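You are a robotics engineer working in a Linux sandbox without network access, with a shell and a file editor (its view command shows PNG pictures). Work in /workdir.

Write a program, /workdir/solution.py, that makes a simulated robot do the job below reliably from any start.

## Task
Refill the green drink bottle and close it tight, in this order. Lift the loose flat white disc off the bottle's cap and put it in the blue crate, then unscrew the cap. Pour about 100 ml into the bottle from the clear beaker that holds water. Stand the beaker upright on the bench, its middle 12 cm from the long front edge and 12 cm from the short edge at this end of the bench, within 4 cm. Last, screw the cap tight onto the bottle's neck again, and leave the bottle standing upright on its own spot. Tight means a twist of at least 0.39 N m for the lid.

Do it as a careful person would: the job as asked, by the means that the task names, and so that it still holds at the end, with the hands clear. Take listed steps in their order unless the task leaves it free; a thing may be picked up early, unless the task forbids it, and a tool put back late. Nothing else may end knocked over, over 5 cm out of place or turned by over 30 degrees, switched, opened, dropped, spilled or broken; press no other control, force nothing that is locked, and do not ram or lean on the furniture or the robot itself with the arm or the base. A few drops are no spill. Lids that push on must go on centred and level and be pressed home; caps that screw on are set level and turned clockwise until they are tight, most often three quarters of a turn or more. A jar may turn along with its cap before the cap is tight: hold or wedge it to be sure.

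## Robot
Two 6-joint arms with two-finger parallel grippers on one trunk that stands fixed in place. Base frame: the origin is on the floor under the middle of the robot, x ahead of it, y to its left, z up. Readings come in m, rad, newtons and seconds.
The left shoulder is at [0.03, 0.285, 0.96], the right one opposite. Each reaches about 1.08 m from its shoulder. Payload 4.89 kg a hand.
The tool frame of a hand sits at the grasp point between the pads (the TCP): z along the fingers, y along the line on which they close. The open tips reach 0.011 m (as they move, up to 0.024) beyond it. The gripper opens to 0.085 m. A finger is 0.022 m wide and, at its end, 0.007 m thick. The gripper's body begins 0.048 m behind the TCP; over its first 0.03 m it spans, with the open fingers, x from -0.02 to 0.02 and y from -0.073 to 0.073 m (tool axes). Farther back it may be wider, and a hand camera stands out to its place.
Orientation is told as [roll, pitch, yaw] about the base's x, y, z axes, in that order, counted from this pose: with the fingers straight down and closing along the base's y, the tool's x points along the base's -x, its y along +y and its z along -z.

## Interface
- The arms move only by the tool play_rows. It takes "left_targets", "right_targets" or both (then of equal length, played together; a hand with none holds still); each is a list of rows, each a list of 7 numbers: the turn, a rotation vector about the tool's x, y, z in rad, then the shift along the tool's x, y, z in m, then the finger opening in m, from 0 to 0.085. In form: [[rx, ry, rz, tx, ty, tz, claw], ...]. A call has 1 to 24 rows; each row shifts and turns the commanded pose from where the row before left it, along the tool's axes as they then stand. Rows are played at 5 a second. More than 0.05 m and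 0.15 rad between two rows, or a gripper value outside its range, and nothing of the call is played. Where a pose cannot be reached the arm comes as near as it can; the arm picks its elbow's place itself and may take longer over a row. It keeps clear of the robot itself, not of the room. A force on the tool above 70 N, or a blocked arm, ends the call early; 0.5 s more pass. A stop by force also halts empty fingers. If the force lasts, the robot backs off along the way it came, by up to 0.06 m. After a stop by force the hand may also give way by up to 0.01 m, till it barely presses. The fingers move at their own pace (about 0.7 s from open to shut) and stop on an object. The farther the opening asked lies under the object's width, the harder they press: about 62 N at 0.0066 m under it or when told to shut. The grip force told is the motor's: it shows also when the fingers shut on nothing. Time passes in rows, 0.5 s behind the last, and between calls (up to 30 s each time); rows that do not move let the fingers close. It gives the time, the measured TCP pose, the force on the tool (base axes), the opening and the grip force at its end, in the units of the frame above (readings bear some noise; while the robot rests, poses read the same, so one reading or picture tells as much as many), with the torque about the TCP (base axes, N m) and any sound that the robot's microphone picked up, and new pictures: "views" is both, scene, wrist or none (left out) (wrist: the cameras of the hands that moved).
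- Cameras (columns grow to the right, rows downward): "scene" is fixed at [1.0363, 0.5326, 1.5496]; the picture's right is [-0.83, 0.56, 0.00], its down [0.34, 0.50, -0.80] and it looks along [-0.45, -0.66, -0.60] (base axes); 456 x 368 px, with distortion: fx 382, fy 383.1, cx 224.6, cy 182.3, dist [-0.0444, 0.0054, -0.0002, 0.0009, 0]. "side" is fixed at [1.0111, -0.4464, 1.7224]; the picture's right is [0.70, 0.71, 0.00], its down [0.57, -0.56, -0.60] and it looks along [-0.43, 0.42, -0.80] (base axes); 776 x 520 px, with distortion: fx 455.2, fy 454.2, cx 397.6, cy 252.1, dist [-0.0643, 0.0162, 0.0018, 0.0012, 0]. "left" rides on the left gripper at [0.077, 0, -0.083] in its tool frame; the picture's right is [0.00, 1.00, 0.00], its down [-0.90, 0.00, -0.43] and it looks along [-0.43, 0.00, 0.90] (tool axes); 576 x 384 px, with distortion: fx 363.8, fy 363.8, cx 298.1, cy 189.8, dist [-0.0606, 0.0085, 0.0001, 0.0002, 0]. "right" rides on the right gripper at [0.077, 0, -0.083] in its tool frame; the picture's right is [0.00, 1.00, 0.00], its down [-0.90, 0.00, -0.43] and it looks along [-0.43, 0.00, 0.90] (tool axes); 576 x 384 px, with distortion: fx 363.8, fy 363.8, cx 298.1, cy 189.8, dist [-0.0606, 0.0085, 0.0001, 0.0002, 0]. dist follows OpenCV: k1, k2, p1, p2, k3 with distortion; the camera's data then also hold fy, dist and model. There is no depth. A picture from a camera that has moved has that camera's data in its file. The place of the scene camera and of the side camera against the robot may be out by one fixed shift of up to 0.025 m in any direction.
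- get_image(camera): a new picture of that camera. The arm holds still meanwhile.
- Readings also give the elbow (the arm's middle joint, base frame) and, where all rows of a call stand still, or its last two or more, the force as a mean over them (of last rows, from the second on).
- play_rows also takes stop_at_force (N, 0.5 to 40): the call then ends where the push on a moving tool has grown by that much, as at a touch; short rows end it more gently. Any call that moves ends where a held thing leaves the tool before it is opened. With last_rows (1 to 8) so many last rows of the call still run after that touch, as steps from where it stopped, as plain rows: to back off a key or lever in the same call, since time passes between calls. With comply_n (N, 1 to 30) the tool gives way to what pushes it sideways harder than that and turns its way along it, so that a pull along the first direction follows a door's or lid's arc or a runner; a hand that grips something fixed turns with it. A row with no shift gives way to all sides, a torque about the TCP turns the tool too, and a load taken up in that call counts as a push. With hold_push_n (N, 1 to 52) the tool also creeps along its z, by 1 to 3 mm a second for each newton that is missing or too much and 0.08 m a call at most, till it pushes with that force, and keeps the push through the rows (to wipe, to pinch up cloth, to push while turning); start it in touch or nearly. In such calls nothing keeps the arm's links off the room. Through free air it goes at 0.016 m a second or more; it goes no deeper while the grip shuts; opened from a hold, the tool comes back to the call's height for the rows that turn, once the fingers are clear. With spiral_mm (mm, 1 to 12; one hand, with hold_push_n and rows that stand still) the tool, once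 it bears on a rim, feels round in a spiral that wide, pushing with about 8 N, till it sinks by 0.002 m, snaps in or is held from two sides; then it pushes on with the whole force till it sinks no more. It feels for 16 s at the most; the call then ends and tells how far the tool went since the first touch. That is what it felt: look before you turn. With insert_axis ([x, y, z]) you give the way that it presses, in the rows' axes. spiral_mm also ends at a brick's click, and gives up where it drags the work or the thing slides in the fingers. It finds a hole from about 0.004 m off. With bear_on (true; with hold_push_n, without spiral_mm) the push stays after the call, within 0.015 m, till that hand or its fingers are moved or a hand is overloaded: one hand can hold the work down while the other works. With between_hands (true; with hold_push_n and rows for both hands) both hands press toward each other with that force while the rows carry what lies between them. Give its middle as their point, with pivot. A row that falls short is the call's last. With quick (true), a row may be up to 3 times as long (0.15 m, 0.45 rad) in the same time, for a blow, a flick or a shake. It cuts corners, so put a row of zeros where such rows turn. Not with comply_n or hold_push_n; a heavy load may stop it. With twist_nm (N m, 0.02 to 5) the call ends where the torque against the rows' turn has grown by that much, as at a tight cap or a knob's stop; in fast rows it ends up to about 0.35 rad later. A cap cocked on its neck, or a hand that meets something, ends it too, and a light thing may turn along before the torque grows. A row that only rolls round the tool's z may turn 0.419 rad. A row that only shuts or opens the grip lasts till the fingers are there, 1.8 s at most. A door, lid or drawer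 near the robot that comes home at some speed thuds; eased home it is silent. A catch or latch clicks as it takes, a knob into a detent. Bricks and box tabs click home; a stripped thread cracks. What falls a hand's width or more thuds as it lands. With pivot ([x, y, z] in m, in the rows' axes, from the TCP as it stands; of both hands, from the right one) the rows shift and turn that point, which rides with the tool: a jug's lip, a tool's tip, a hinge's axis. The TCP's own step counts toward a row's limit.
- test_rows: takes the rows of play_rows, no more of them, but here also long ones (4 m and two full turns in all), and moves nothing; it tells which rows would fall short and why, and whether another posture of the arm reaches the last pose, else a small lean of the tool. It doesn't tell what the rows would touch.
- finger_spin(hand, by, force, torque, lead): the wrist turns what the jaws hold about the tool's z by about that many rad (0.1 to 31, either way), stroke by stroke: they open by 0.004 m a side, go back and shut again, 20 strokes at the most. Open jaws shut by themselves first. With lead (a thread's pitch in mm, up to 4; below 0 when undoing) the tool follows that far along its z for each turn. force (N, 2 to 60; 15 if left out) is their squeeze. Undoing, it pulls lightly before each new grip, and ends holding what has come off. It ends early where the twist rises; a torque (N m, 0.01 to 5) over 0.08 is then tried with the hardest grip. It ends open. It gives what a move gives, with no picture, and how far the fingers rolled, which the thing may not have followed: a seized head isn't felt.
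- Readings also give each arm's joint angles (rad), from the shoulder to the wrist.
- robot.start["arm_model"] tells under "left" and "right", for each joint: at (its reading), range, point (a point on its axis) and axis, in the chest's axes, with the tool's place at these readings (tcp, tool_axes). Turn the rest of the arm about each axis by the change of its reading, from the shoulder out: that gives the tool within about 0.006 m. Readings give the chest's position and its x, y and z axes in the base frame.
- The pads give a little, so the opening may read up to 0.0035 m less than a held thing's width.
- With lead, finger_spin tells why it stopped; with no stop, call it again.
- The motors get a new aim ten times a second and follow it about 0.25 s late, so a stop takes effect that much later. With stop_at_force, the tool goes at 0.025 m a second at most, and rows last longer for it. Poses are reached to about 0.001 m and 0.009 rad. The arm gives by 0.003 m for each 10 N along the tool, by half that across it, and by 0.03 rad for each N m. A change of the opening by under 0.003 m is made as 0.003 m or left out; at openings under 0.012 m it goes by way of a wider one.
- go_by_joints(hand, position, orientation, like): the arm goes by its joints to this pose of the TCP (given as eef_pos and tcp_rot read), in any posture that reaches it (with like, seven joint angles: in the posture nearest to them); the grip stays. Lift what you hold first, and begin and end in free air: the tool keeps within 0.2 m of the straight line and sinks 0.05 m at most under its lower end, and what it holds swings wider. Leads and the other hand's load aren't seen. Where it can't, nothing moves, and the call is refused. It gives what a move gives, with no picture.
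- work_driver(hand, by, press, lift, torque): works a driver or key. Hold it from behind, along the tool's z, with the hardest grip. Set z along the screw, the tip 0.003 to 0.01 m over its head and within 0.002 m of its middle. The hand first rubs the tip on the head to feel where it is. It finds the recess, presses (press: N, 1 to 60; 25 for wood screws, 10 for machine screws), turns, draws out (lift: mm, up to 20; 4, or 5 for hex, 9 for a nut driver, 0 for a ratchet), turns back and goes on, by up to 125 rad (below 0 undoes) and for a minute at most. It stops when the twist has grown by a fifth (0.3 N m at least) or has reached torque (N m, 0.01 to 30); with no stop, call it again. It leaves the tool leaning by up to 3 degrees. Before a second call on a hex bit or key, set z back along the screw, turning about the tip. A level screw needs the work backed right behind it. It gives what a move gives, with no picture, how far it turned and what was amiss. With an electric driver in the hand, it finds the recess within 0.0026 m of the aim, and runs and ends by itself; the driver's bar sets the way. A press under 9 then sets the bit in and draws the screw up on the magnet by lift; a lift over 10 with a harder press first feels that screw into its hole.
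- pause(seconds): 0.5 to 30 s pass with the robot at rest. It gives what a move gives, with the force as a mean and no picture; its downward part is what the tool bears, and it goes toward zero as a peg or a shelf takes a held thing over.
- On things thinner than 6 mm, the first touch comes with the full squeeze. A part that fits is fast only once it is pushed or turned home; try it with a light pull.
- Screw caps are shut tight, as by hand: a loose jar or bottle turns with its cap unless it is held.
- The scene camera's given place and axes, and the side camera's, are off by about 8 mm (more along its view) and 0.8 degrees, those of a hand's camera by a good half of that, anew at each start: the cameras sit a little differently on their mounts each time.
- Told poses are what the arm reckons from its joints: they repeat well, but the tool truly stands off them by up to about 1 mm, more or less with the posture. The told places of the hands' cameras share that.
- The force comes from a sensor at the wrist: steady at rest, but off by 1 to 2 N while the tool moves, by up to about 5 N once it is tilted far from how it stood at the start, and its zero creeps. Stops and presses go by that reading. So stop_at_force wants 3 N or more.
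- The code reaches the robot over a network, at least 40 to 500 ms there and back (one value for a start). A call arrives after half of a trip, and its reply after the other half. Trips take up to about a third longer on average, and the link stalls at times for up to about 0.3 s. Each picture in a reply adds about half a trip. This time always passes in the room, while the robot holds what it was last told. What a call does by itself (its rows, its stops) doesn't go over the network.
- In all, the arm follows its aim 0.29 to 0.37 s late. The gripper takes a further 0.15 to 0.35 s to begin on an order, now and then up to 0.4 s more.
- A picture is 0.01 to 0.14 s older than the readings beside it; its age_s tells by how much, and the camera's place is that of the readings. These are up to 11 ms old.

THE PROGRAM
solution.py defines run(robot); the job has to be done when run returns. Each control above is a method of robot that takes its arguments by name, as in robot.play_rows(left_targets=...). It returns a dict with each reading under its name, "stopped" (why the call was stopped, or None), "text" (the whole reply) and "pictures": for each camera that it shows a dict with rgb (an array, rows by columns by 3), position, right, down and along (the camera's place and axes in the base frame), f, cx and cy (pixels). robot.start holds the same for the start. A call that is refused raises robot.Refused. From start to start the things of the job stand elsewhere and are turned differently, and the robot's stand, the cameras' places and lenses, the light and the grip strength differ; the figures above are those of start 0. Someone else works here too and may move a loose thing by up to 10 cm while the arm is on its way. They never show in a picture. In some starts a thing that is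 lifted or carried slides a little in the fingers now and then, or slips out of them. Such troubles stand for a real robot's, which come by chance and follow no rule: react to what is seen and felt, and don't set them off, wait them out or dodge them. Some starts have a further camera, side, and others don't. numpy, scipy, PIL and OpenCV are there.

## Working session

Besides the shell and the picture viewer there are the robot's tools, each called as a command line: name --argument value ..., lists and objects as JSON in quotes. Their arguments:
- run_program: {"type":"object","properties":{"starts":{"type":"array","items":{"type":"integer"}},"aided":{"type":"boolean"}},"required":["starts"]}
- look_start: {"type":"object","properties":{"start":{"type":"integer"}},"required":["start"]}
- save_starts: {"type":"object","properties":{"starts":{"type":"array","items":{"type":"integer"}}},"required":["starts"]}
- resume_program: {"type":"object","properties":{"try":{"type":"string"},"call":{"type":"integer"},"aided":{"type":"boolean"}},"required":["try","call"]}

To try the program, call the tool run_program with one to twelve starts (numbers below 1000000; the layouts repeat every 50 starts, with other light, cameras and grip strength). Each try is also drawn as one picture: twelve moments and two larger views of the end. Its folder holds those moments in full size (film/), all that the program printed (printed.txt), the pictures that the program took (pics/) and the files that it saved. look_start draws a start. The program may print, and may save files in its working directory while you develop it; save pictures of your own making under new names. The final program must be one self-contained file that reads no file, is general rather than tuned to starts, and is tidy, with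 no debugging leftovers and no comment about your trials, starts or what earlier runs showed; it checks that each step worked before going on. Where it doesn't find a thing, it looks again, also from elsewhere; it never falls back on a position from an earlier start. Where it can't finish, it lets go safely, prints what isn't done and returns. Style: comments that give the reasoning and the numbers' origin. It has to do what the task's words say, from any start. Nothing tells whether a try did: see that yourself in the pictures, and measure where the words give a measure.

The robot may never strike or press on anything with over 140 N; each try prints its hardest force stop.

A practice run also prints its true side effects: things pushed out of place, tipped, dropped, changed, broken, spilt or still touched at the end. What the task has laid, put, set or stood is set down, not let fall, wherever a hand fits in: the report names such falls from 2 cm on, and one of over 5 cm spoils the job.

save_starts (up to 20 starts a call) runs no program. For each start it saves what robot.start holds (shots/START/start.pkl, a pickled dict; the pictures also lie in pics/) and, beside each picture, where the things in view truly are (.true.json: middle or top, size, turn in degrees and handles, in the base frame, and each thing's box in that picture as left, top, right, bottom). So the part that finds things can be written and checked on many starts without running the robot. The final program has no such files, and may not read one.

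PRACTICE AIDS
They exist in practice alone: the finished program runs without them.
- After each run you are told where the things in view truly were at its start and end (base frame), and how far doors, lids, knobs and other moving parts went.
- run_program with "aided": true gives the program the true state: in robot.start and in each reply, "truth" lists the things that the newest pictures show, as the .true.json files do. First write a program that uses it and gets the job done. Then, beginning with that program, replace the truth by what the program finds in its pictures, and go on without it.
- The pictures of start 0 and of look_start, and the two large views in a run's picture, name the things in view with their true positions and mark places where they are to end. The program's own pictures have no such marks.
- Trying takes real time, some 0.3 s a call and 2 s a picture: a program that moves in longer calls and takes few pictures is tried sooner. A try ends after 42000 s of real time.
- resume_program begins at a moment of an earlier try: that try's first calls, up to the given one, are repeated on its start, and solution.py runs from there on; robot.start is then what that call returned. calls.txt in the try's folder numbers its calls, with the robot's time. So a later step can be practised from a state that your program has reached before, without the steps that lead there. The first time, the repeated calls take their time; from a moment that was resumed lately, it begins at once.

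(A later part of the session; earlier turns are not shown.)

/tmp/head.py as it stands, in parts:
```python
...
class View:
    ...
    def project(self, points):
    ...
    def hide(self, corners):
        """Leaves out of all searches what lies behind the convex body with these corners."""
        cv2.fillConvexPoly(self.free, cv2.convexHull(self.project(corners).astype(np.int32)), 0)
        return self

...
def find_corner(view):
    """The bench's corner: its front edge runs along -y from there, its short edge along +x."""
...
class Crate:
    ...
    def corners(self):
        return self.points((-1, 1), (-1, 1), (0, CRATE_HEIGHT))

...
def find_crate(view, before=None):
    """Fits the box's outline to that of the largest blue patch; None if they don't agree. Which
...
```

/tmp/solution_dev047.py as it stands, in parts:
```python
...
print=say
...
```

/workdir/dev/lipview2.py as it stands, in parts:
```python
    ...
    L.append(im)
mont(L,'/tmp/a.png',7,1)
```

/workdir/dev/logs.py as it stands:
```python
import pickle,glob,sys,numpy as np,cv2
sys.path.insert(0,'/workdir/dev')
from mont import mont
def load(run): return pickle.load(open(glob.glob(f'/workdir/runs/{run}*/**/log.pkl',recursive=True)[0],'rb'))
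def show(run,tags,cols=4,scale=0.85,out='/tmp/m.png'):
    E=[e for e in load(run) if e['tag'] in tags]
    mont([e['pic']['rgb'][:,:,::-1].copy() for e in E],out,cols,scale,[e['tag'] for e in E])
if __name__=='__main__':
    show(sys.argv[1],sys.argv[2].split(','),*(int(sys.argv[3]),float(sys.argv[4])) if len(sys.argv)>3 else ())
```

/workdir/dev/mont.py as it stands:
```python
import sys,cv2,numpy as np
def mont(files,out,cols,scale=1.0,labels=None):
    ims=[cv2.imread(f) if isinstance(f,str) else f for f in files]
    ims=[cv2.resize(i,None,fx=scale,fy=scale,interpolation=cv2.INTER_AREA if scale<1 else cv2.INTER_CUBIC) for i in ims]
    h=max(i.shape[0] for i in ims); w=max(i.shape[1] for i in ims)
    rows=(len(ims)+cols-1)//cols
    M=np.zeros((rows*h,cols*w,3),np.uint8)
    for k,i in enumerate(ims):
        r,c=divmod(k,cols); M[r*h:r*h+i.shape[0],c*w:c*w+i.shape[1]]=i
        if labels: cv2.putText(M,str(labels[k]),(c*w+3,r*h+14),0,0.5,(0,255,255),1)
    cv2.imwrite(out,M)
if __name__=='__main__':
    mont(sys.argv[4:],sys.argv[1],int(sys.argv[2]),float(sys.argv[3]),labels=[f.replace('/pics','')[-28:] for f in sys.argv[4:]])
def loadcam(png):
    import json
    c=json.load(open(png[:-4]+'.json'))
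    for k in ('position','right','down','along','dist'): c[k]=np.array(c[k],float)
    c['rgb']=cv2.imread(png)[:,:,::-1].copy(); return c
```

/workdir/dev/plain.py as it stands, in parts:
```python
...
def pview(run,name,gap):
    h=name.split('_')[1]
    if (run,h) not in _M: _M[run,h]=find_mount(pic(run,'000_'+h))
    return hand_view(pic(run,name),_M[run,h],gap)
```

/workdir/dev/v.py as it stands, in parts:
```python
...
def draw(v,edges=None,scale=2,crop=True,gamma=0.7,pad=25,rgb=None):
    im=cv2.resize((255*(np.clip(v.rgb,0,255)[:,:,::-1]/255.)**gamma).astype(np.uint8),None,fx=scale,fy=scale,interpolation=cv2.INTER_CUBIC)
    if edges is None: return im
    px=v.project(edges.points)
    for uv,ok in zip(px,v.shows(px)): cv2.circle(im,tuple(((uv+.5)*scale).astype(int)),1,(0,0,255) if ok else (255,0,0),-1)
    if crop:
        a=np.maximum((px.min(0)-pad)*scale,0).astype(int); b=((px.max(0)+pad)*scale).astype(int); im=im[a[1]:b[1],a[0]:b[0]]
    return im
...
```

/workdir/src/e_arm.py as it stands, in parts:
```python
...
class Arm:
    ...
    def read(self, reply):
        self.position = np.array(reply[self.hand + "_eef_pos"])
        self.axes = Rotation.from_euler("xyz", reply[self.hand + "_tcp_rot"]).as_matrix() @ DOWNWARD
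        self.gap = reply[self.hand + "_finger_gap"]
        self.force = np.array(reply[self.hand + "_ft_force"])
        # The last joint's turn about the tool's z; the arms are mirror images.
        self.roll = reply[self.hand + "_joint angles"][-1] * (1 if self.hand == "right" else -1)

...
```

run_program --starts '[520,521,524,525,527,528,529,531,532,533,537,538]'

```text
start 520: the program ran to its end; ended at 387 s after 196 calls; force stops 0; side effects: none; picture: runs/060_start520/film.png
truly, at the start (base frame, m): plastic lid middle [0.96, -0.015, 1.014], turned -90.0 degrees; sample crate middle [0.677, -0.118, 0.83], turned -99.0 degrees; drink bottle middle [0.96, -0.015, 0.892], turned -35.0 degrees; beaker middle [0.742, 0.312, 0.841], turned 73.0 degrees; lab bench middle [1.027, -1.515, 0.39], turned -90.0 degrees
truly, at the end (base frame, m): plastic lid middle [0.623, -0.079, 0.789], turned -34.0 degrees; sample crate middle [0.677, -0.118, 0.83], turned -99.0 degrees; drink bottle middle [0.96, -0.014, 0.892], turned -38.0 degrees; beaker middle [0.669, 0.246, 0.841], turned 74.0 degrees; lab bench middle [1.027, -1.515, 0.39], turned -90.0 degrees; lid middle [0.96, -0.014, 1.0], turned -12.0 degrees; sample bag middle [0.754, -0.114, 0.845], turned -9.0 degrees; sample bag middle [0.765, -0.079, 0.848], turned -9.0 degrees; sample bag middle [0.76, -0.151, 0.842], turned -9.0 degrees; sample bag middle [0.768, -0.103, 0.841], turned -9.0 degrees; sample bag middle [0.756, -0.138, 0.837], turned -9.0 degrees; sample bag middle [0.762, -0.064, 0.845], turned -9.0 degrees; sample bag middle [0.744, -0.171, 0.836], turned -9.0 degrees; silica gel packet middle [0.904, -0.312, 0.783], turned -84.0 degrees; test order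 form middle [0.824, -0.36, 0.78], its own corners [[0.793, -0.464, 0.78], [0.912, -0.423, 0.78], [0.854, -0.257, 0.78], [0.736, -0.297, 0.78]], 100% lying open; lid middle [1.102, -0.197, 0.86], turned -90.0 degrees

start 521: the program ran to its end; ended at 267 s after 188 calls; force stops 0; side effects: water jug is still touched; picture: runs/060_start521/film.png
truly, at the start (base frame, m): plastic lid middle [0.96, -0.114, 1.014], turned -90.0 degrees; sample crate middle [0.74, -0.092, 0.83], turned 8.0 degrees; drink bottle middle [0.96, -0.114, 0.892], turned -35.0 degrees; beaker middle [0.749, 0.194, 0.841], turned -159.0 degrees; lab bench middle [1.027, -1.615, 0.39], turned -90.0 degrees
truly, at the end (base frame, m): plastic lid middle [0.775, -0.146, 0.789], turned -109.0 degrees; sample crate middle [0.74, -0.092, 0.83], turned 8.0 degrees; drink bottle middle [0.961, -0.115, 0.892], turned -39.0 degrees; beaker middle [0.676, 0.13, 0.849], turned -164.0 degrees; lab bench middle [1.027, -1.615, 0.39], turned -90.0 degrees; sample bag middle [0.699, -0.01, 0.841], turned 98.0 degrees; sample bag middle [0.747, -0.003, 0.842], turned 98.0 degrees; sample bag middle [0.677, -0.019, 0.848], turned 98.0 degrees; sample bag middle [0.714, -0.02, 0.845], turned 98.0 degrees; sample bag middle [0.736, -0.011, 0.837], turned 98.0 degrees; sample bag middle [0.664, -0.027, 0.845], turned 98.0 degrees; sample bag middle [0.771, -0.012, 0.836], turned 98.0 degrees; lid middle [0.6, 0.226, 0.788], turned 147.0 degrees; drinking glass middle [0.939, 0.071, 0.838], turned -90.0 degrees; silica gel packet middle [0.904, -0.412, 0.783], turned -84.0 degrees; test order form middle [0.824, -0.46, 0.78], its own corners [[0.794, -0.564, 0.78], [0.912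, -0.523, 0.78], [0.854, -0.356, 0.78], [0.736, -0.397, 0.78]], 100% lying open
Stopped: the beaker isn't seen in the fingers.
Not done: pour the water; stand the beaker at its goal; screw the cap tight; stand the bottle on its spot.
While letting go: the beaker hasn't met the bench where it should.

start 524: the program ran to its end; ended at 428 s after 252 calls; force stops 0; side effects: none; picture: runs/060_start524/film.png
truly, at the start (base frame, m): plastic lid middle [0.86, -0.064, 1.014], turned -90.0 degrees; sample crate middle [0.578, -0.097, 0.83], turned -79.0 degrees; drink bottle middle [0.86, -0.064, 0.892], turned -35.0 degrees; beaker middle [0.67, 0.154, 0.841], turned -172.0 degrees; lab bench middle [0.927, -1.565, 0.39], turned -90.0 degrees
truly, at the end (base frame, m): plastic lid middle [0.516, -0.082, 0.789], turned -16.0 degrees; sample crate middle [0.578, -0.097, 0.83], turned -79.0 degrees; drink bottle middle [0.86, -0.065, 0.892], turned -40.0 degrees; beaker middle [0.569, 0.196, 0.841], turned -169.0 degrees; lab bench middle [0.927, -1.565, 0.39], turned -90.0 degrees; lid middle [0.86, -0.065, 1.0], turned 24.0 degrees; sample bag middle [0.667, -0.098, 0.842], turned 11.0 degrees; sample bag middle [0.66, -0.123, 0.836], turned 11.0 degrees; sample bag middle [0.659, -0.088, 0.837], turned 11.0 degrees; sample bag middle [0.648, -0.066, 0.845], turned 11.0 degrees; sample bag middle [0.657, -0.05, 0.841], turned 11.0 degrees; sample bag middle [0.647, -0.029, 0.848], turned 11.0 degrees; sample bag middle [0.638, -0.017, 0.845], turned 11.0 degrees; silica gel packet middle [0.804, -0.362, 0.783], turned -84.0 degrees; test order form middle [0.724, -0.41, 0.78], its own corners [[0.694, -0.514, 0.78], [0.812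, -0.473, 0.78], [0.754, -0.306, 0.78], [0.636, -0.347, 0.78]], 100% lying open; lid middle [1.002, -0.247, 0.86], turned -90.0 degrees
Trying again: the bottle had slid in the fingers.

start 525: the program ran to its end; ended at 356 s after 198 calls; force stops 0; side effects: none; picture: runs/060_start525/film.png
truly, at the start (base frame, m): plastic lid middle [0.86, -0.015, 1.014], turned -90.0 degrees; sample crate middle [0.577, -0.122, 0.83], turned -97.0 degrees; drink bottle middle [0.86, -0.015, 0.892], turned -35.0 degrees; beaker middle [0.634, 0.326, 0.841], turned -169.0 degrees; lab bench middle [0.927, -1.515, 0.39], turned -90.0 degrees
truly, at the end (base frame, m): plastic lid middle [0.522, -0.088, 0.789], turned -31.0 degrees; sample crate middle [0.577, -0.122, 0.83], turned -97.0 degrees; drink bottle middle [0.861, -0.016, 0.892], turned -39.0 degrees; beaker middle [0.57, 0.247, 0.841], turned -170.0 degrees; lab bench middle [0.927, -1.515, 0.39], turned -90.0 degrees; lid middle [0.861, -0.016, 1.0], turned -10.0 degrees; sample bag middle [0.653, -0.115, 0.845], turned -7.0 degrees; sample bag middle [0.664, -0.08, 0.848], turned -7.0 degrees; sample bag middle [0.661, -0.151, 0.842], turned -7.0 degrees; sample bag middle [0.667, -0.103, 0.841], turned -7.0 degrees; sample bag middle [0.657, -0.139, 0.837], turned -7.0 degrees; sample bag middle [0.66, -0.065, 0.845], turned -7.0 degrees; sample bag middle [0.646, -0.172, 0.836], turned -7.0 degrees; silica gel packet middle [0.804, -0.312, 0.783], turned -84.0 degrees; test order form middle [0.724, -0.36, 0.78], its own corners [[0.693, -0.464, 0.78], [0.812, -0.423, 0.78], [0.754, -0.257, 0.78], [0.636, -0.297, 0.78]], 100% lying open; lid middle [1.002, -0.197, 0.86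], turned -90.0 degrees
truly, parts that move: left gas strut turns from -40 (shut) to 25 (open) degrees: -0 at the start, -0 to -0 on the way, -0 at the end; left strut rod slides from -10 (shut) to 135 (open) mm: 0.2 at the start, 0.2 to 0.2 on the way, 0.2 at the end

start 527: the program ran to its end; ended at 334 s after 197 calls; force stops 0; side effects: none; picture: runs/060_start527/film.png
truly, at the start (base frame, m): plastic lid middle [0.91, -0.115, 1.014], turned -90.0 degrees; sample crate middle [0.671, -0.221, 0.83], turned -99.0 degrees; drink bottle middle [0.91, -0.115, 0.892], turned -35.0 degrees; beaker middle [0.551, 0.045, 0.841], turned 131.0 degrees; lab bench middle [0.977, -1.615, 0.39], turned -90.0 degrees
truly, at the end (base frame, m): plastic lid middle [0.618, -0.182, 0.789], turned -36.0 degrees; sample crate middle [0.671, -0.221, 0.83], turned -99.0 degrees; drink bottle middle [0.912, -0.114, 0.892], turned -40.0 degrees; beaker middle [0.62, 0.147, 0.841], turned 138.0 degrees; lab bench middle [0.977, -1.615, 0.39], turned -90.0 degrees; lid middle [0.912, -0.114, 1.0], turned -5.0 degrees; sample bag middle [0.748, -0.216, 0.845], turned -9.0 degrees; sample bag middle [0.759, -0.182, 0.848], turned -9.0 degrees; sample bag middle [0.754, -0.253, 0.842], turned -9.0 degrees; sample bag middle [0.762, -0.205, 0.841], turned -9.0 degrees; sample bag middle [0.75, -0.241, 0.837], turned -9.0 degrees; sample bag middle [0.756, -0.167, 0.845], turned -9.0 degrees; sample bag middle [0.739, -0.274, 0.836], turned -9.0 degrees; silica gel packet middle [0.854, -0.412, 0.783], turned -84.0 degrees; test order form middle [0.774, -0.46, 0.78], its own corners [[0.743, -0.564, 0.78], [0.862, -0.523, 0.78], [0.804, -0.357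, 0.78], [0.686, -0.397, 0.78]], 100% lying open; lid middle [1.052, -0.297, 0.86], turned -90.0 degrees

start 528: the program ran to its end; ended at 401 s after 198 calls; force stops 0; side effects: none; picture: runs/060_start528/film.png
truly, at the start (base frame, m): plastic lid middle [0.91, -0.115, 1.014], turned -90.0 degrees; sample crate middle [0.609, -0.125, 0.83], turned -12.0 degrees; drink bottle middle [0.91, -0.115, 0.892], turned -35.0 degrees; beaker middle [0.818, 0.203, 0.841], turned -136.0 degrees; lab bench middle [0.977, -1.615, 0.39], turned -90.0 degrees
truly, at the end (base frame, m): plastic lid middle [0.625, -0.188, 0.789], turned -126.0 degrees; sample crate middle [0.609, -0.125, 0.83], turned -12.0 degrees; drink bottle middle [0.912, -0.114, 0.892], turned -38.0 degrees; beaker middle [0.62, 0.148, 0.841], turned -136.0 degrees; lab bench middle [0.977, -1.615, 0.39], turned -90.0 degrees; lid middle [0.912, -0.114, 1.0], turned 78.0 degrees; sample bag middle [0.665, -0.061, 0.836], turned 78.0 degrees; sample bag middle [0.646, -0.044, 0.842], turned 78.0 degrees; sample bag middle [0.633, -0.047, 0.837], turned 78.0 degrees; sample bag middle [0.609, -0.048, 0.845], turned 78.0 degrees; sample bag middle [0.598, -0.034, 0.841], turned 78.0 degrees; sample bag middle [0.575, -0.035, 0.848], turned 78.0 degrees; sample bag middle [0.56, -0.038, 0.845], turned 78.0 degrees; silica gel packet middle [0.854, -0.412, 0.783], turned -84.0 degrees; test order form middle [0.774, -0.46, 0.78], its own corners [[0.743, -0.564, 0.78], [0.862, -0.523, 0.78], [0.804, -0.357, 0.78], [0.686, -0.397, 0.78]], 100% lying open; lid middle [1.052, -0.297, 0.86], turned -90.0 degrees

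start 529: the program ran to its end; ended at 365 s after 200 calls; force stops 0; side effects: none; picture: runs/060_start529/film.png
truly, at the start (base frame, m): plastic lid middle [0.86, -0.014, 1.014], turned -90.0 degrees; sample crate middle [0.6, -0.101, 0.83], turned -96.0 degrees; drink bottle middle [0.86, -0.014, 0.892], turned -35.0 degrees; beaker middle [0.673, 0.29, 0.841], turned 97.0 degrees; lab bench middle [0.927, -1.515, 0.39], turned -90.0 degrees
truly, at the end (base frame, m): plastic lid middle [0.546, -0.067, 0.789], turned -31.0 degrees; sample crate middle [0.6, -0.101, 0.83], turned -96.0 degrees; drink bottle middle [0.86, -0.014, 0.892], turned -37.0 degrees; beaker middle [0.571, 0.246, 0.841], turned 97.0 degrees; lab bench middle [0.927, -1.515, 0.39], turned -90.0 degrees; lid middle [0.86, -0.014, 1.0], turned -12.0 degrees; sample bag middle [0.684, -0.129, 0.842], turned -6.0 degrees; sample bag middle [0.676, -0.093, 0.845], turned -6.0 degrees; sample bag middle [0.686, -0.058, 0.848], turned -6.0 degrees; sample bag middle [0.68, -0.117, 0.837], turned -6.0 degrees; sample bag middle [0.69, -0.081, 0.841], turned -6.0 degrees; sample bag middle [0.67, -0.151, 0.836], turned -6.0 degrees; sample bag middle [0.682, -0.043, 0.845], turned -6.0 degrees; silica gel packet middle [0.804, -0.312, 0.783], turned -84.0 degrees; test order form middle [0.724, -0.36, 0.78], its own corners [[0.694, -0.464, 0.78], [0.812, -0.423, 0.78], [0.754, -0.256, 0.78], [0.636, -0.297, 0.78]], 100% lying open; lid middle [1.002, -0.197, 0.86], turned -90.0 degrees
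truly, parts that move: left gas strut turns from -40 (shut) to 25 (open) degrees: -0 at the start, -0 to -0 on the way, -0 at the end; left strut rod slides from -10 (shut) to 135 (open) mm: 0.2 at the start, 0.2 to 0.2 on the way, 0.2 at the end

start 531: the program ran to its end; ended at 403 s after 194 calls; force stops 0; side effects: none; picture: runs/060_start531/film.png
truly, at the start (base frame, m): plastic lid middle [0.96, -0.114, 1.014], turned -90.0 degrees; sample crate middle [0.721, -0.221, 0.83], turned -99.0 degrees; drink bottle middle [0.96, -0.114, 0.892], turned -35.0 degrees; beaker middle [0.628, 0.023, 0.841], turned -170.0 degrees; lab bench middle [1.027, -1.615, 0.39], turned -90.0 degrees
truly, at the end (base frame, m): plastic lid middle [0.668, -0.184, 0.789], turned -34.0 degrees; sample crate middle [0.721, -0.221, 0.83], turned -99.0 degrees; drink bottle middle [0.962, -0.115, 0.892], turned -36.0 degrees; beaker middle [0.67, 0.147, 0.841], turned -172.0 degrees; lab bench middle [1.027, -1.615, 0.39], turned -90.0 degrees; lid middle [0.962, -0.115, 1.0], turned -8.0 degrees; sample bag middle [0.798, -0.216, 0.845], turned -9.0 degrees; sample bag middle [0.81, -0.182, 0.848], turned -9.0 degrees; sample bag middle [0.804, -0.253, 0.842], turned -9.0 degrees; sample bag middle [0.812, -0.205, 0.841], turned -9.0 degrees; sample bag middle [0.8, -0.24, 0.837], turned -9.0 degrees; sample bag middle [0.806, -0.167, 0.845], turned -9.0 degrees; sample bag middle [0.789, -0.274, 0.836], turned -9.0 degrees; silica gel packet middle [0.904, -0.412, 0.783], turned -84.0 degrees; test order form middle [0.824, -0.46, 0.78], its own corners [[0.794, -0.564, 0.78], [0.912, -0.523, 0.78], [0.854, -0.356, 0.78], [0.736, -0.397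, 0.78]], 100% lying open; lid middle [1.102, -0.297, 0.86], turned -90.0 degrees

start 532: the program ran to its end; ended at 337 s after 193 calls; force stops 0; side effects: none; picture: runs/060_start532/film.png
truly, at the start (base frame, m): plastic lid middle [0.91, -0.115, 1.014], turned -90.0 degrees; sample crate middle [0.659, -0.109, 0.83], turned 93.0 degrees; drink bottle middle [0.91, -0.115, 0.892], turned -35.0 degrees; beaker middle [0.706, 0.099, 0.841], turned 14.0 degrees; lab bench middle [0.977, -1.615, 0.39], turned -90.0 degrees; sample bag middle [0.581, -0.166, 0.848], turned -177.0 degrees; sample bag middle [0.588, -0.18, 0.845], turned -177.0 degrees; sample bag middle [0.574, -0.144, 0.841], turned -177.0 degrees
truly, at the end (base frame, m): plastic lid middle [0.713, -0.076, 0.789], turned -21.0 degrees; sample crate middle [0.659, -0.109, 0.83], turned 93.0 degrees; drink bottle middle [0.911, -0.115, 0.892], turned -38.0 degrees; beaker middle [0.618, 0.146, 0.841], turned 14.0 degrees; lab bench middle [0.977, -1.615, 0.39], turned -90.0 degrees; lid middle [0.911, -0.115, 1.0], turned -10.0 degrees; sample bag middle [0.588, -0.18, 0.845], turned -177.0 degrees; sample bag middle [0.581, -0.166, 0.848], turned -177.0 degrees; sample bag middle [0.585, -0.13, 0.845], turned -177.0 degrees; sample bag middle [0.574, -0.144, 0.841], turned -177.0 degrees; sample bag middle [0.578, -0.107, 0.837], turned -177.0 degrees; sample bag middle [0.571, -0.095, 0.842], turned -177.0 degrees; sample bag middle [0.582, -0.072, 0.836], turned -177.0 degrees; silica gel packet middle [0.854, -0.412, 0.783], turned -84.0 degrees; test order form middle [0.774, -0.46, 0.78], its own corners [[0.743, -0.564, 0.78], [0.862, -0.523, 0.78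], [0.804, -0.357, 0.78], [0.686, -0.397, 0.78]], 100% lying open; lid middle [1.052, -0.297, 0.86], turned -90.0 degrees

start 533: the program ran to its end; ended at 401 s after 200 calls; force stops 0; side effects: none; picture: runs/060_start533/film.png
truly, at the start (base frame, m): plastic lid middle [0.86, -0.065, 1.014], turned -90.0 degrees; sample crate middle [0.637, -0.172, 0.83], turned -97.0 degrees; drink bottle middle [0.86, -0.065, 0.892], turned -35.0 degrees; beaker middle [0.588, 0.036, 0.841], turned 176.0 degrees; lab bench middle [0.927, -1.565, 0.39], turned -90.0 degrees
truly, at the end (base frame, m): plastic lid middle [0.584, -0.139, 0.789], turned -33.0 degrees; sample crate middle [0.637, -0.172, 0.83], turned -97.0 degrees; drink bottle middle [0.861, -0.065, 0.892], turned -38.0 degrees; beaker middle [0.706, 0.197, 0.841], turned 169.0 degrees; lab bench middle [0.927, -1.565, 0.39], turned -90.0 degrees; lid middle [0.861, -0.065, 1.0], turned -10.0 degrees; sample bag middle [0.713, -0.167, 0.843], turned -7.0 degrees; sample bag middle [0.724, -0.129, 0.848], turned -7.0 degrees; sample bag middle [0.727, -0.153, 0.841], turned -7.0 degrees; sample bag middle [0.72, -0.209, 0.838], turned -7.0 degrees; sample bag middle [0.719, -0.115, 0.845], turned -7.0 degrees; sample bag middle [0.716, -0.196, 0.834], turned -7.0 degrees; sample bag middle [0.705, -0.232, 0.833], turned -7.0 degrees; silica gel packet middle [0.804, -0.362, 0.783], turned -84.0 degrees; test order form middle [0.724, -0.41, 0.78], its own corners [[0.693, -0.514, 0.78], [0.812, -0.473, 0.78], [0.754, -0.307, 0.78], [0.636, -0.347, 0.78]], 100% lying open; lid middle [1.002, -0.247, 0.86], turned -90.0 degrees

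start 537: the program ran to its end; ended at 391 s after 200 calls; force stops 0; side effects: none; picture: runs/060_start537/film.png
truly, at the start (base frame, m): plastic lid middle [0.96, -0.065, 1.014], turned -90.0 degrees; sample crate middle [0.739, -0.134, 0.83], turned -14.0 degrees; drink bottle middle [0.96, -0.065, 0.892], turned -35.0 degrees; beaker middle [0.75, 0.2, 0.841], turned -146.0 degrees; lab bench middle [1.027, -1.565, 0.39], turned -90.0 degrees
truly, at the end (base frame, m): plastic lid middle [0.757, -0.198, 0.789], turned -128.0 degrees; sample crate middle [0.739, -0.134, 0.83], turned -14.0 degrees; drink bottle middle [0.962, -0.065, 0.892], turned -41.0 degrees; beaker middle [0.669, 0.196, 0.841], turned -140.0 degrees; lab bench middle [1.027, -1.565, 0.39], turned -90.0 degrees; lid middle [0.962, -0.065, 1.0], turned -10.0 degrees; sample bag middle [0.797, -0.071, 0.836], turned 76.0 degrees; sample bag middle [0.741, -0.057, 0.845], turned 76.0 degrees; sample bag middle [0.778, -0.054, 0.842], turned 76.0 degrees; sample bag middle [0.765, -0.057, 0.837], turned 76.0 degrees; sample bag middle [0.707, -0.043, 0.848], turned 76.0 degrees; sample bag middle [0.731, -0.043, 0.841], turned 76.0 degrees; sample bag middle [0.692, -0.046, 0.845], turned 76.0 degrees; silica gel packet middle [0.904, -0.362, 0.783], turned -84.0 degrees; test order form middle [0.824, -0.41, 0.78], its own corners [[0.793, -0.514, 0.78], [0.912, -0.473, 0.78], [0.854, -0.307, 0.78], [0.736, -0.347, 0.78]], 100% lying open; lid middle [1.102, -0.247, 0.86], turned -90.0 degrees

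start 538: the program ran to its end; ended at 376 s after 198 calls; force stops 0; side effects: none; picture: runs/060_start538/film.png
truly, at the start (base frame, m): plastic lid middle [0.91, -0.015, 1.014], turned -90.0 degrees; sample crate middle [0.653, -0.072, 0.83], turned 70.0 degrees; drink bottle middle [0.91, -0.015, 0.892], turned -35.0 degrees; beaker middle [0.755, 0.289, 0.841], turned 4.0 degrees; lab bench middle [0.977, -1.515, 0.39], turned -90.0 degrees
truly, at the end (base frame, m): plastic lid middle [0.717, -0.066, 0.789], turned -44.0 degrees; sample crate middle [0.653, -0.072, 0.83], turned 70.0 degrees; drink bottle middle [0.911, -0.013, 0.892], turned -36.0 degrees; beaker middle [0.619, 0.245, 0.841], turned 5.0 degrees; lab bench middle [0.977, -1.515, 0.39], turned -90.0 degrees; lid middle [0.911, -0.013, 1.0], turned -10.0 degrees; sample bag middle [0.577, -0.062, 0.845], turned 160.0 degrees; sample bag middle [0.56, -0.109, 0.845], turned 160.0 degrees; sample bag middle [0.559, -0.093, 0.848], turned 160.0 degrees; sample bag middle [0.561, -0.07, 0.841], turned 160.0 degrees; sample bag middle [0.579, -0.038, 0.837], turned 160.0 degrees; sample bag middle [0.578, -0.024, 0.842], turned 160.0 degrees; sample bag middle [0.597, -0.007, 0.836], turned 160.0 degrees; silica gel packet middle [0.854, -0.312, 0.783], turned -84.0 degrees; test order form middle [0.774, -0.36, 0.78], its own corners [[0.743, -0.464, 0.78], [0.862, -0.423, 0.78], [0.804, -0.257, 0.78], [0.686, -0.297, 0.78]], 100% lying open; lid middle [1.052, -0.197, 0.86], turned -90.0 degrees
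```

View /workdir/runs/060_start533/film.png

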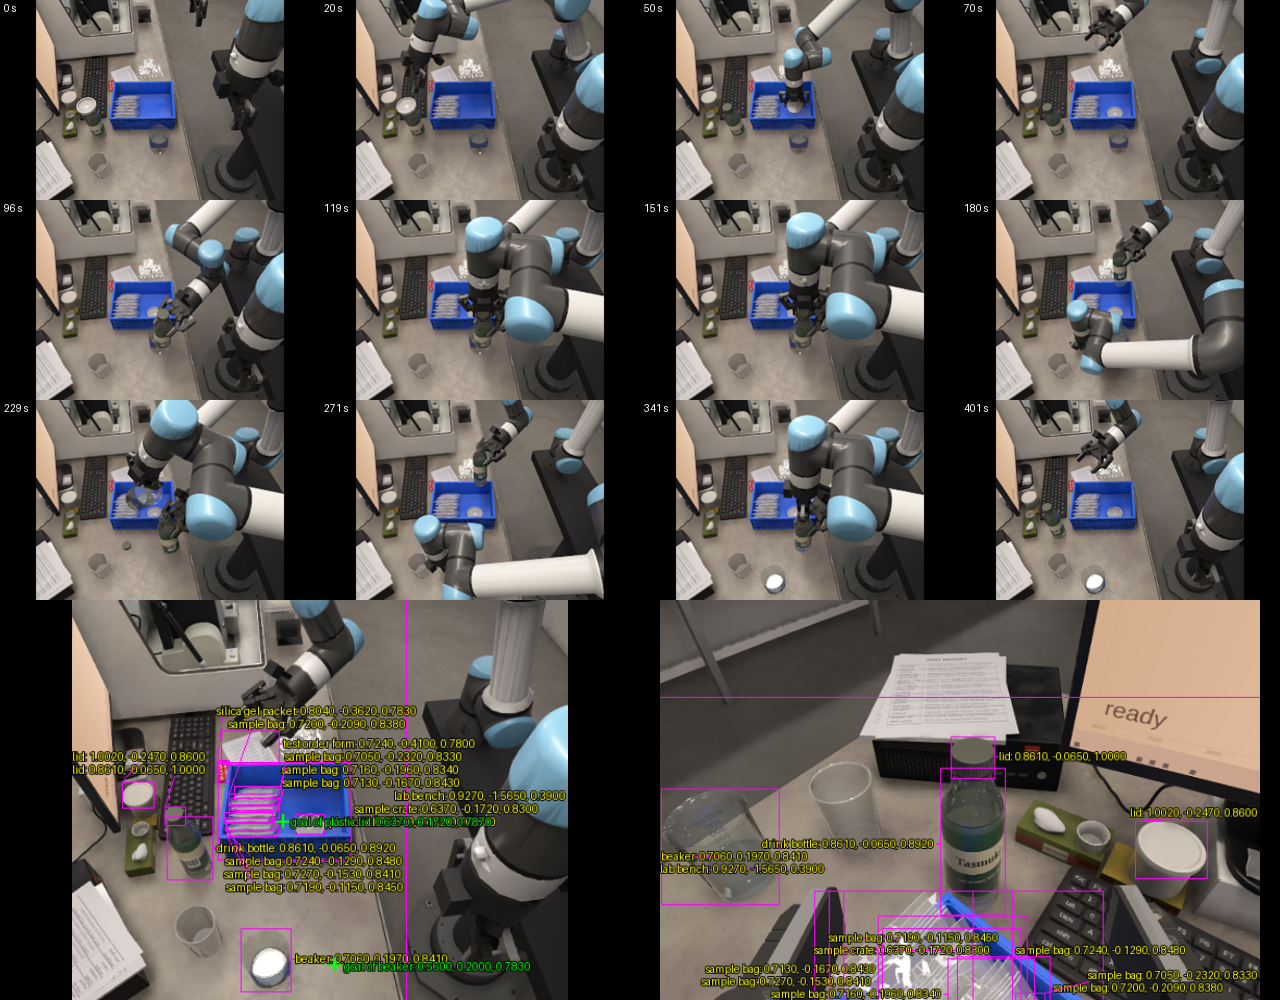

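View /workdir/runs/060_start521/film.png

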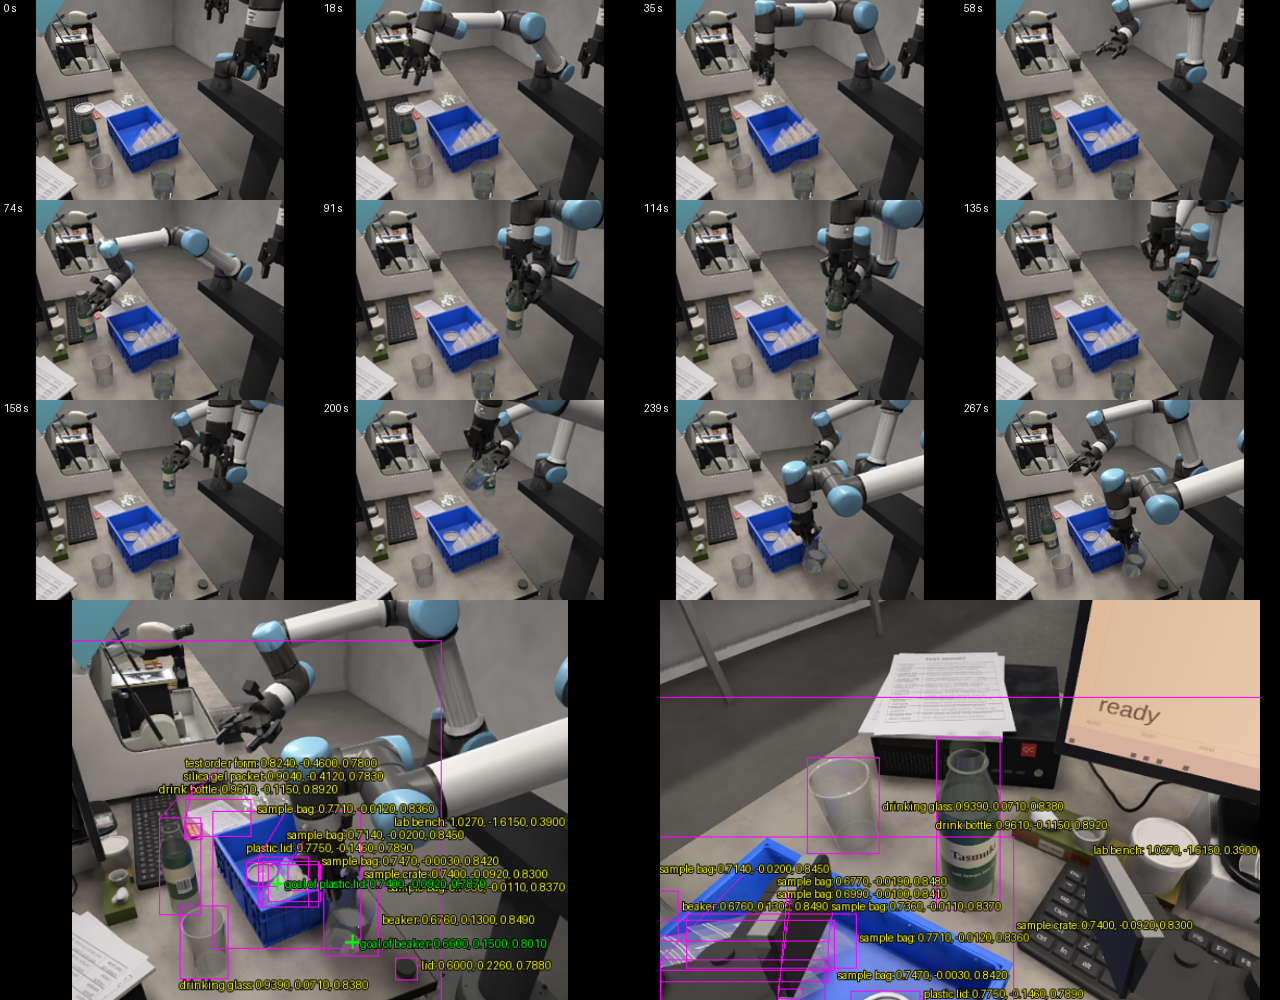

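```bash
cd /workdir; cat dev/plain.py; cat dev/check.py; ls runs/060_start533/pics | grep png | tr '\n' ' '; echo; ls runs/060_start521/pics | grep png | tr '\n' ' '; cat runs/060_start521/pics/002_right.json
```

```text
# pictures of a run without hooks
import json
def pic(run,name):
    p=json.load(open(f'/workdir/runs/{run}/pics/{name}.json')); p['rgb']=cv2.imread(f'/workdir/runs/{run}/pics/{name}.png')[:,:,::-1].copy(); return p
_M={}
def pview(run,name,gap):
    h=name.split('_')[1]
    if (run,h) not in _M: _M[run,h]=find_mount(pic(run,'000_'+h))
    return hand_view(pic(run,name),_M[run,h],gap)
# python3 dev/check.py 034 : ml gone from the beaker (from the run's own pictures) and the bottle at the end
exec(open('/workdir/dev/v.py').read()); exec(open('/workdir/dev/plain.py').read())
def pinch_axes(side): return turn(np.cross(Z, heading(side)) * math.radians(6)) @ tool_axes(side + 90, 90)
A=pinch_axes(0); EXPECT=Place(-(0.0412*X+(BEAKER_HEIGHT-0.006)*Z)@A,Z@A)
ims=[]
for d in sorted(sum([glob.glob(f'/workdir/runs/{a}*') for a in sys.argv[1:]],[])):
    r=os.path.basename(d); names=lambda h: sorted(os.path.basename(f)[:-4] for f in glob.glob(f'{d}/pics/*_{h}.png'))
    ml=[]
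    for n in names('left')[1:]:
        j=json.load(open(f'{d}/pics/{n}.json')); R=np.column_stack([j['right'],j['down'],j['along']])@CAMERA_AXES.T; p=np.array(j['position'])-R@CAMERA_AT
        if not(0.7<math.degrees(math.acos(min(1,-R[2,2])))<16 and p[2]<0.945): continue
        v=pview(r,n,0.006); h=find_held(v,HELD_BEAKER,EXPECT,0.11)
        if h.found<0.5: continue
        w=find_water(v,Place(p+R@h.foot,R@h.axis))
        if w is not None: ml.append(round(1e6*math.pi*WATER_RADIUS**2*(w-0.004)))
    n=names('right')[-1]; v=pview(r,n,.085); f=find_standing(v,BOTTLE,at_height(v.position,BENCH)+0.2*heading(35),0.1,0.6)
    print(r,'beaker ml',ml,'gone',ml and ml[0]-ml[-1],'| printed:',open(f'{d}/printed.txt').read().strip().replace('\n',' / ')[:300],flush=True)
    if f is not None:
        im=draw(v,None,scale=2,gamma=0.7)
        for a in (-75,75):
            e=round_edges([Ring(0.039,0.036,a,a+1,1)],f,Z,v.position); cv2.circle(im,tuple((v.project(e.points)[0]*2).astype(int)),3,(0,0,255),-1)
        c=(v.project(f+0.11*Z)*2).astype(int); im=cv2.copyMakeBorder(im,400,400,400,400,0)[c[1]+400-380:c[1]+400+240,c[0]+400-120:c[0]+400+120]
        im=cv2.resize(im,(180,465)); cv2.putText(im,r[9:],(3,16),0,.6,(0,255,255),2); ims.append(im)
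if ims:
    k=7 if len(ims)<8 else 6; ims+=[ims[0]*0]*(-len(ims)%k); cv2.imwrite('/tmp/ends.png',np.vstack([np.hstack(ims[i:i+k]) for i in range(0,len(ims),k)]))
000_left.png 000_right.png 000_scene.png 000_side.png 002_right.png 006_left.png 008_left.png 012_right.png 015_right.png 017_right.png 027_right.png 040_right.png 045_right.png 047_right.png 050_right.png 064_right.png 065_right.png 068_left.png 103_left.png 105_left.png 115_left.png 119_left.png 121_left.png 127_left.png 129_left.png 136_left.png 139_right.png 143_left.png 157_left.png 158_left.png 161_left.png 169_left.png 173_left.png 175_left.png 178_left.png 189_right.png 191_left.png 193_left.png 218_right.png 226_right.png 236_right.png 
000_left.png 000_right.png 000_scene.png 000_side.png 002_right.png 006_left.png 008_left.png 012_right.png 015_right.png 017_right.png 027_right.png 040_right.png 045_right.png 047_right.png 050_right.png 063_right.png 064_right.png 066_left.png 102_left.png 104_left.png 114_left.png 117_left.png 119_left.png 125_left.png 133_left.png 135_left.png 138_left.png 141_left.png 143_left.png 146_left.png 148_left.png 150_left.png 153_left.png 155_left.png 157_left.png 159_left.png 161_left.png 168_left.png 170_left.png 172_left.png 174_left.png 176_left.png 179_left.png 181_left.png 183_left.png 185_left.png 187_left.png 189_left.png 191_left.png 194_left.png 196_left.png 198_left.png 211_right.png 220_right.png {"position": [0.4758, -0.1205, 1.2947], "right": [0.0006, 1.0, 0.003], "down": [0.9026, -0.0018, 0.4305], "along": [0.4305, 0.0026, -0.9026], "f": 363.8, "cx": 298.1, "cy": 189.8, "fy": 363.8, "dist": [-0.0606, 0.0085, 0.0001, 0.0002, 0], "model": "radial", "age_s": 0.12}
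```

```bash
cd /workdir; cat > /tmp/a.py <<'E'
exec(open('/workdir/dev/v.py').read()); exec(open('/workdir/dev/plain.py').read())
r='060_start533'
cr=find_crate(pview(r,'002_right',.085)); print(cr.middle)
v=pview(r,'006_left',.085).hide(cr.corners())
_f=fit
def fit(*a,**k):
    x=_f(*a,**k); print('found',x); return x
c=find_corner(v); print(c)
im=draw(v,None,scale=2)
for p,col in ((c,(0,0,255)),(np.array([0.458,0.317,.78]),(0,255,0))):
    if p is not None: cv2.circle(im,tuple((v.project(p)*2).astype(int)),6,col,2)
im[cv2.resize(v.free,None,fx=2,fy=2)<.5]//=2
cv2.imwrite('/tmp/a.png',im)
r='060_start521'
ns=['119','125','133','135','138','141','143','146','148','150','153','155']
ims=[draw(pview(r,n+'_left',.006),None,scale=1) for n in ns]
for n,i in zip(ns,ims): cv2.putText(i,n,(5,20),0,.7,(0,255,255),2)
cv2.imwrite('/tmp/b.png',np.vstack([np.hstack(ims[k:k+3]) for k in range(0,12,3)]))
E
python3 /tmp/a.py
```

```text
[ 0.64 -0.17  0.78]
found (array([-0.13,  0.17]), np.float64(0.5625))
[0.59 0.32 0.78]
found (array([-0.  , -0.  ,  0.  ,  0.01,  0.  , -0.  ]), np.float64(0.9852941176470589))
```

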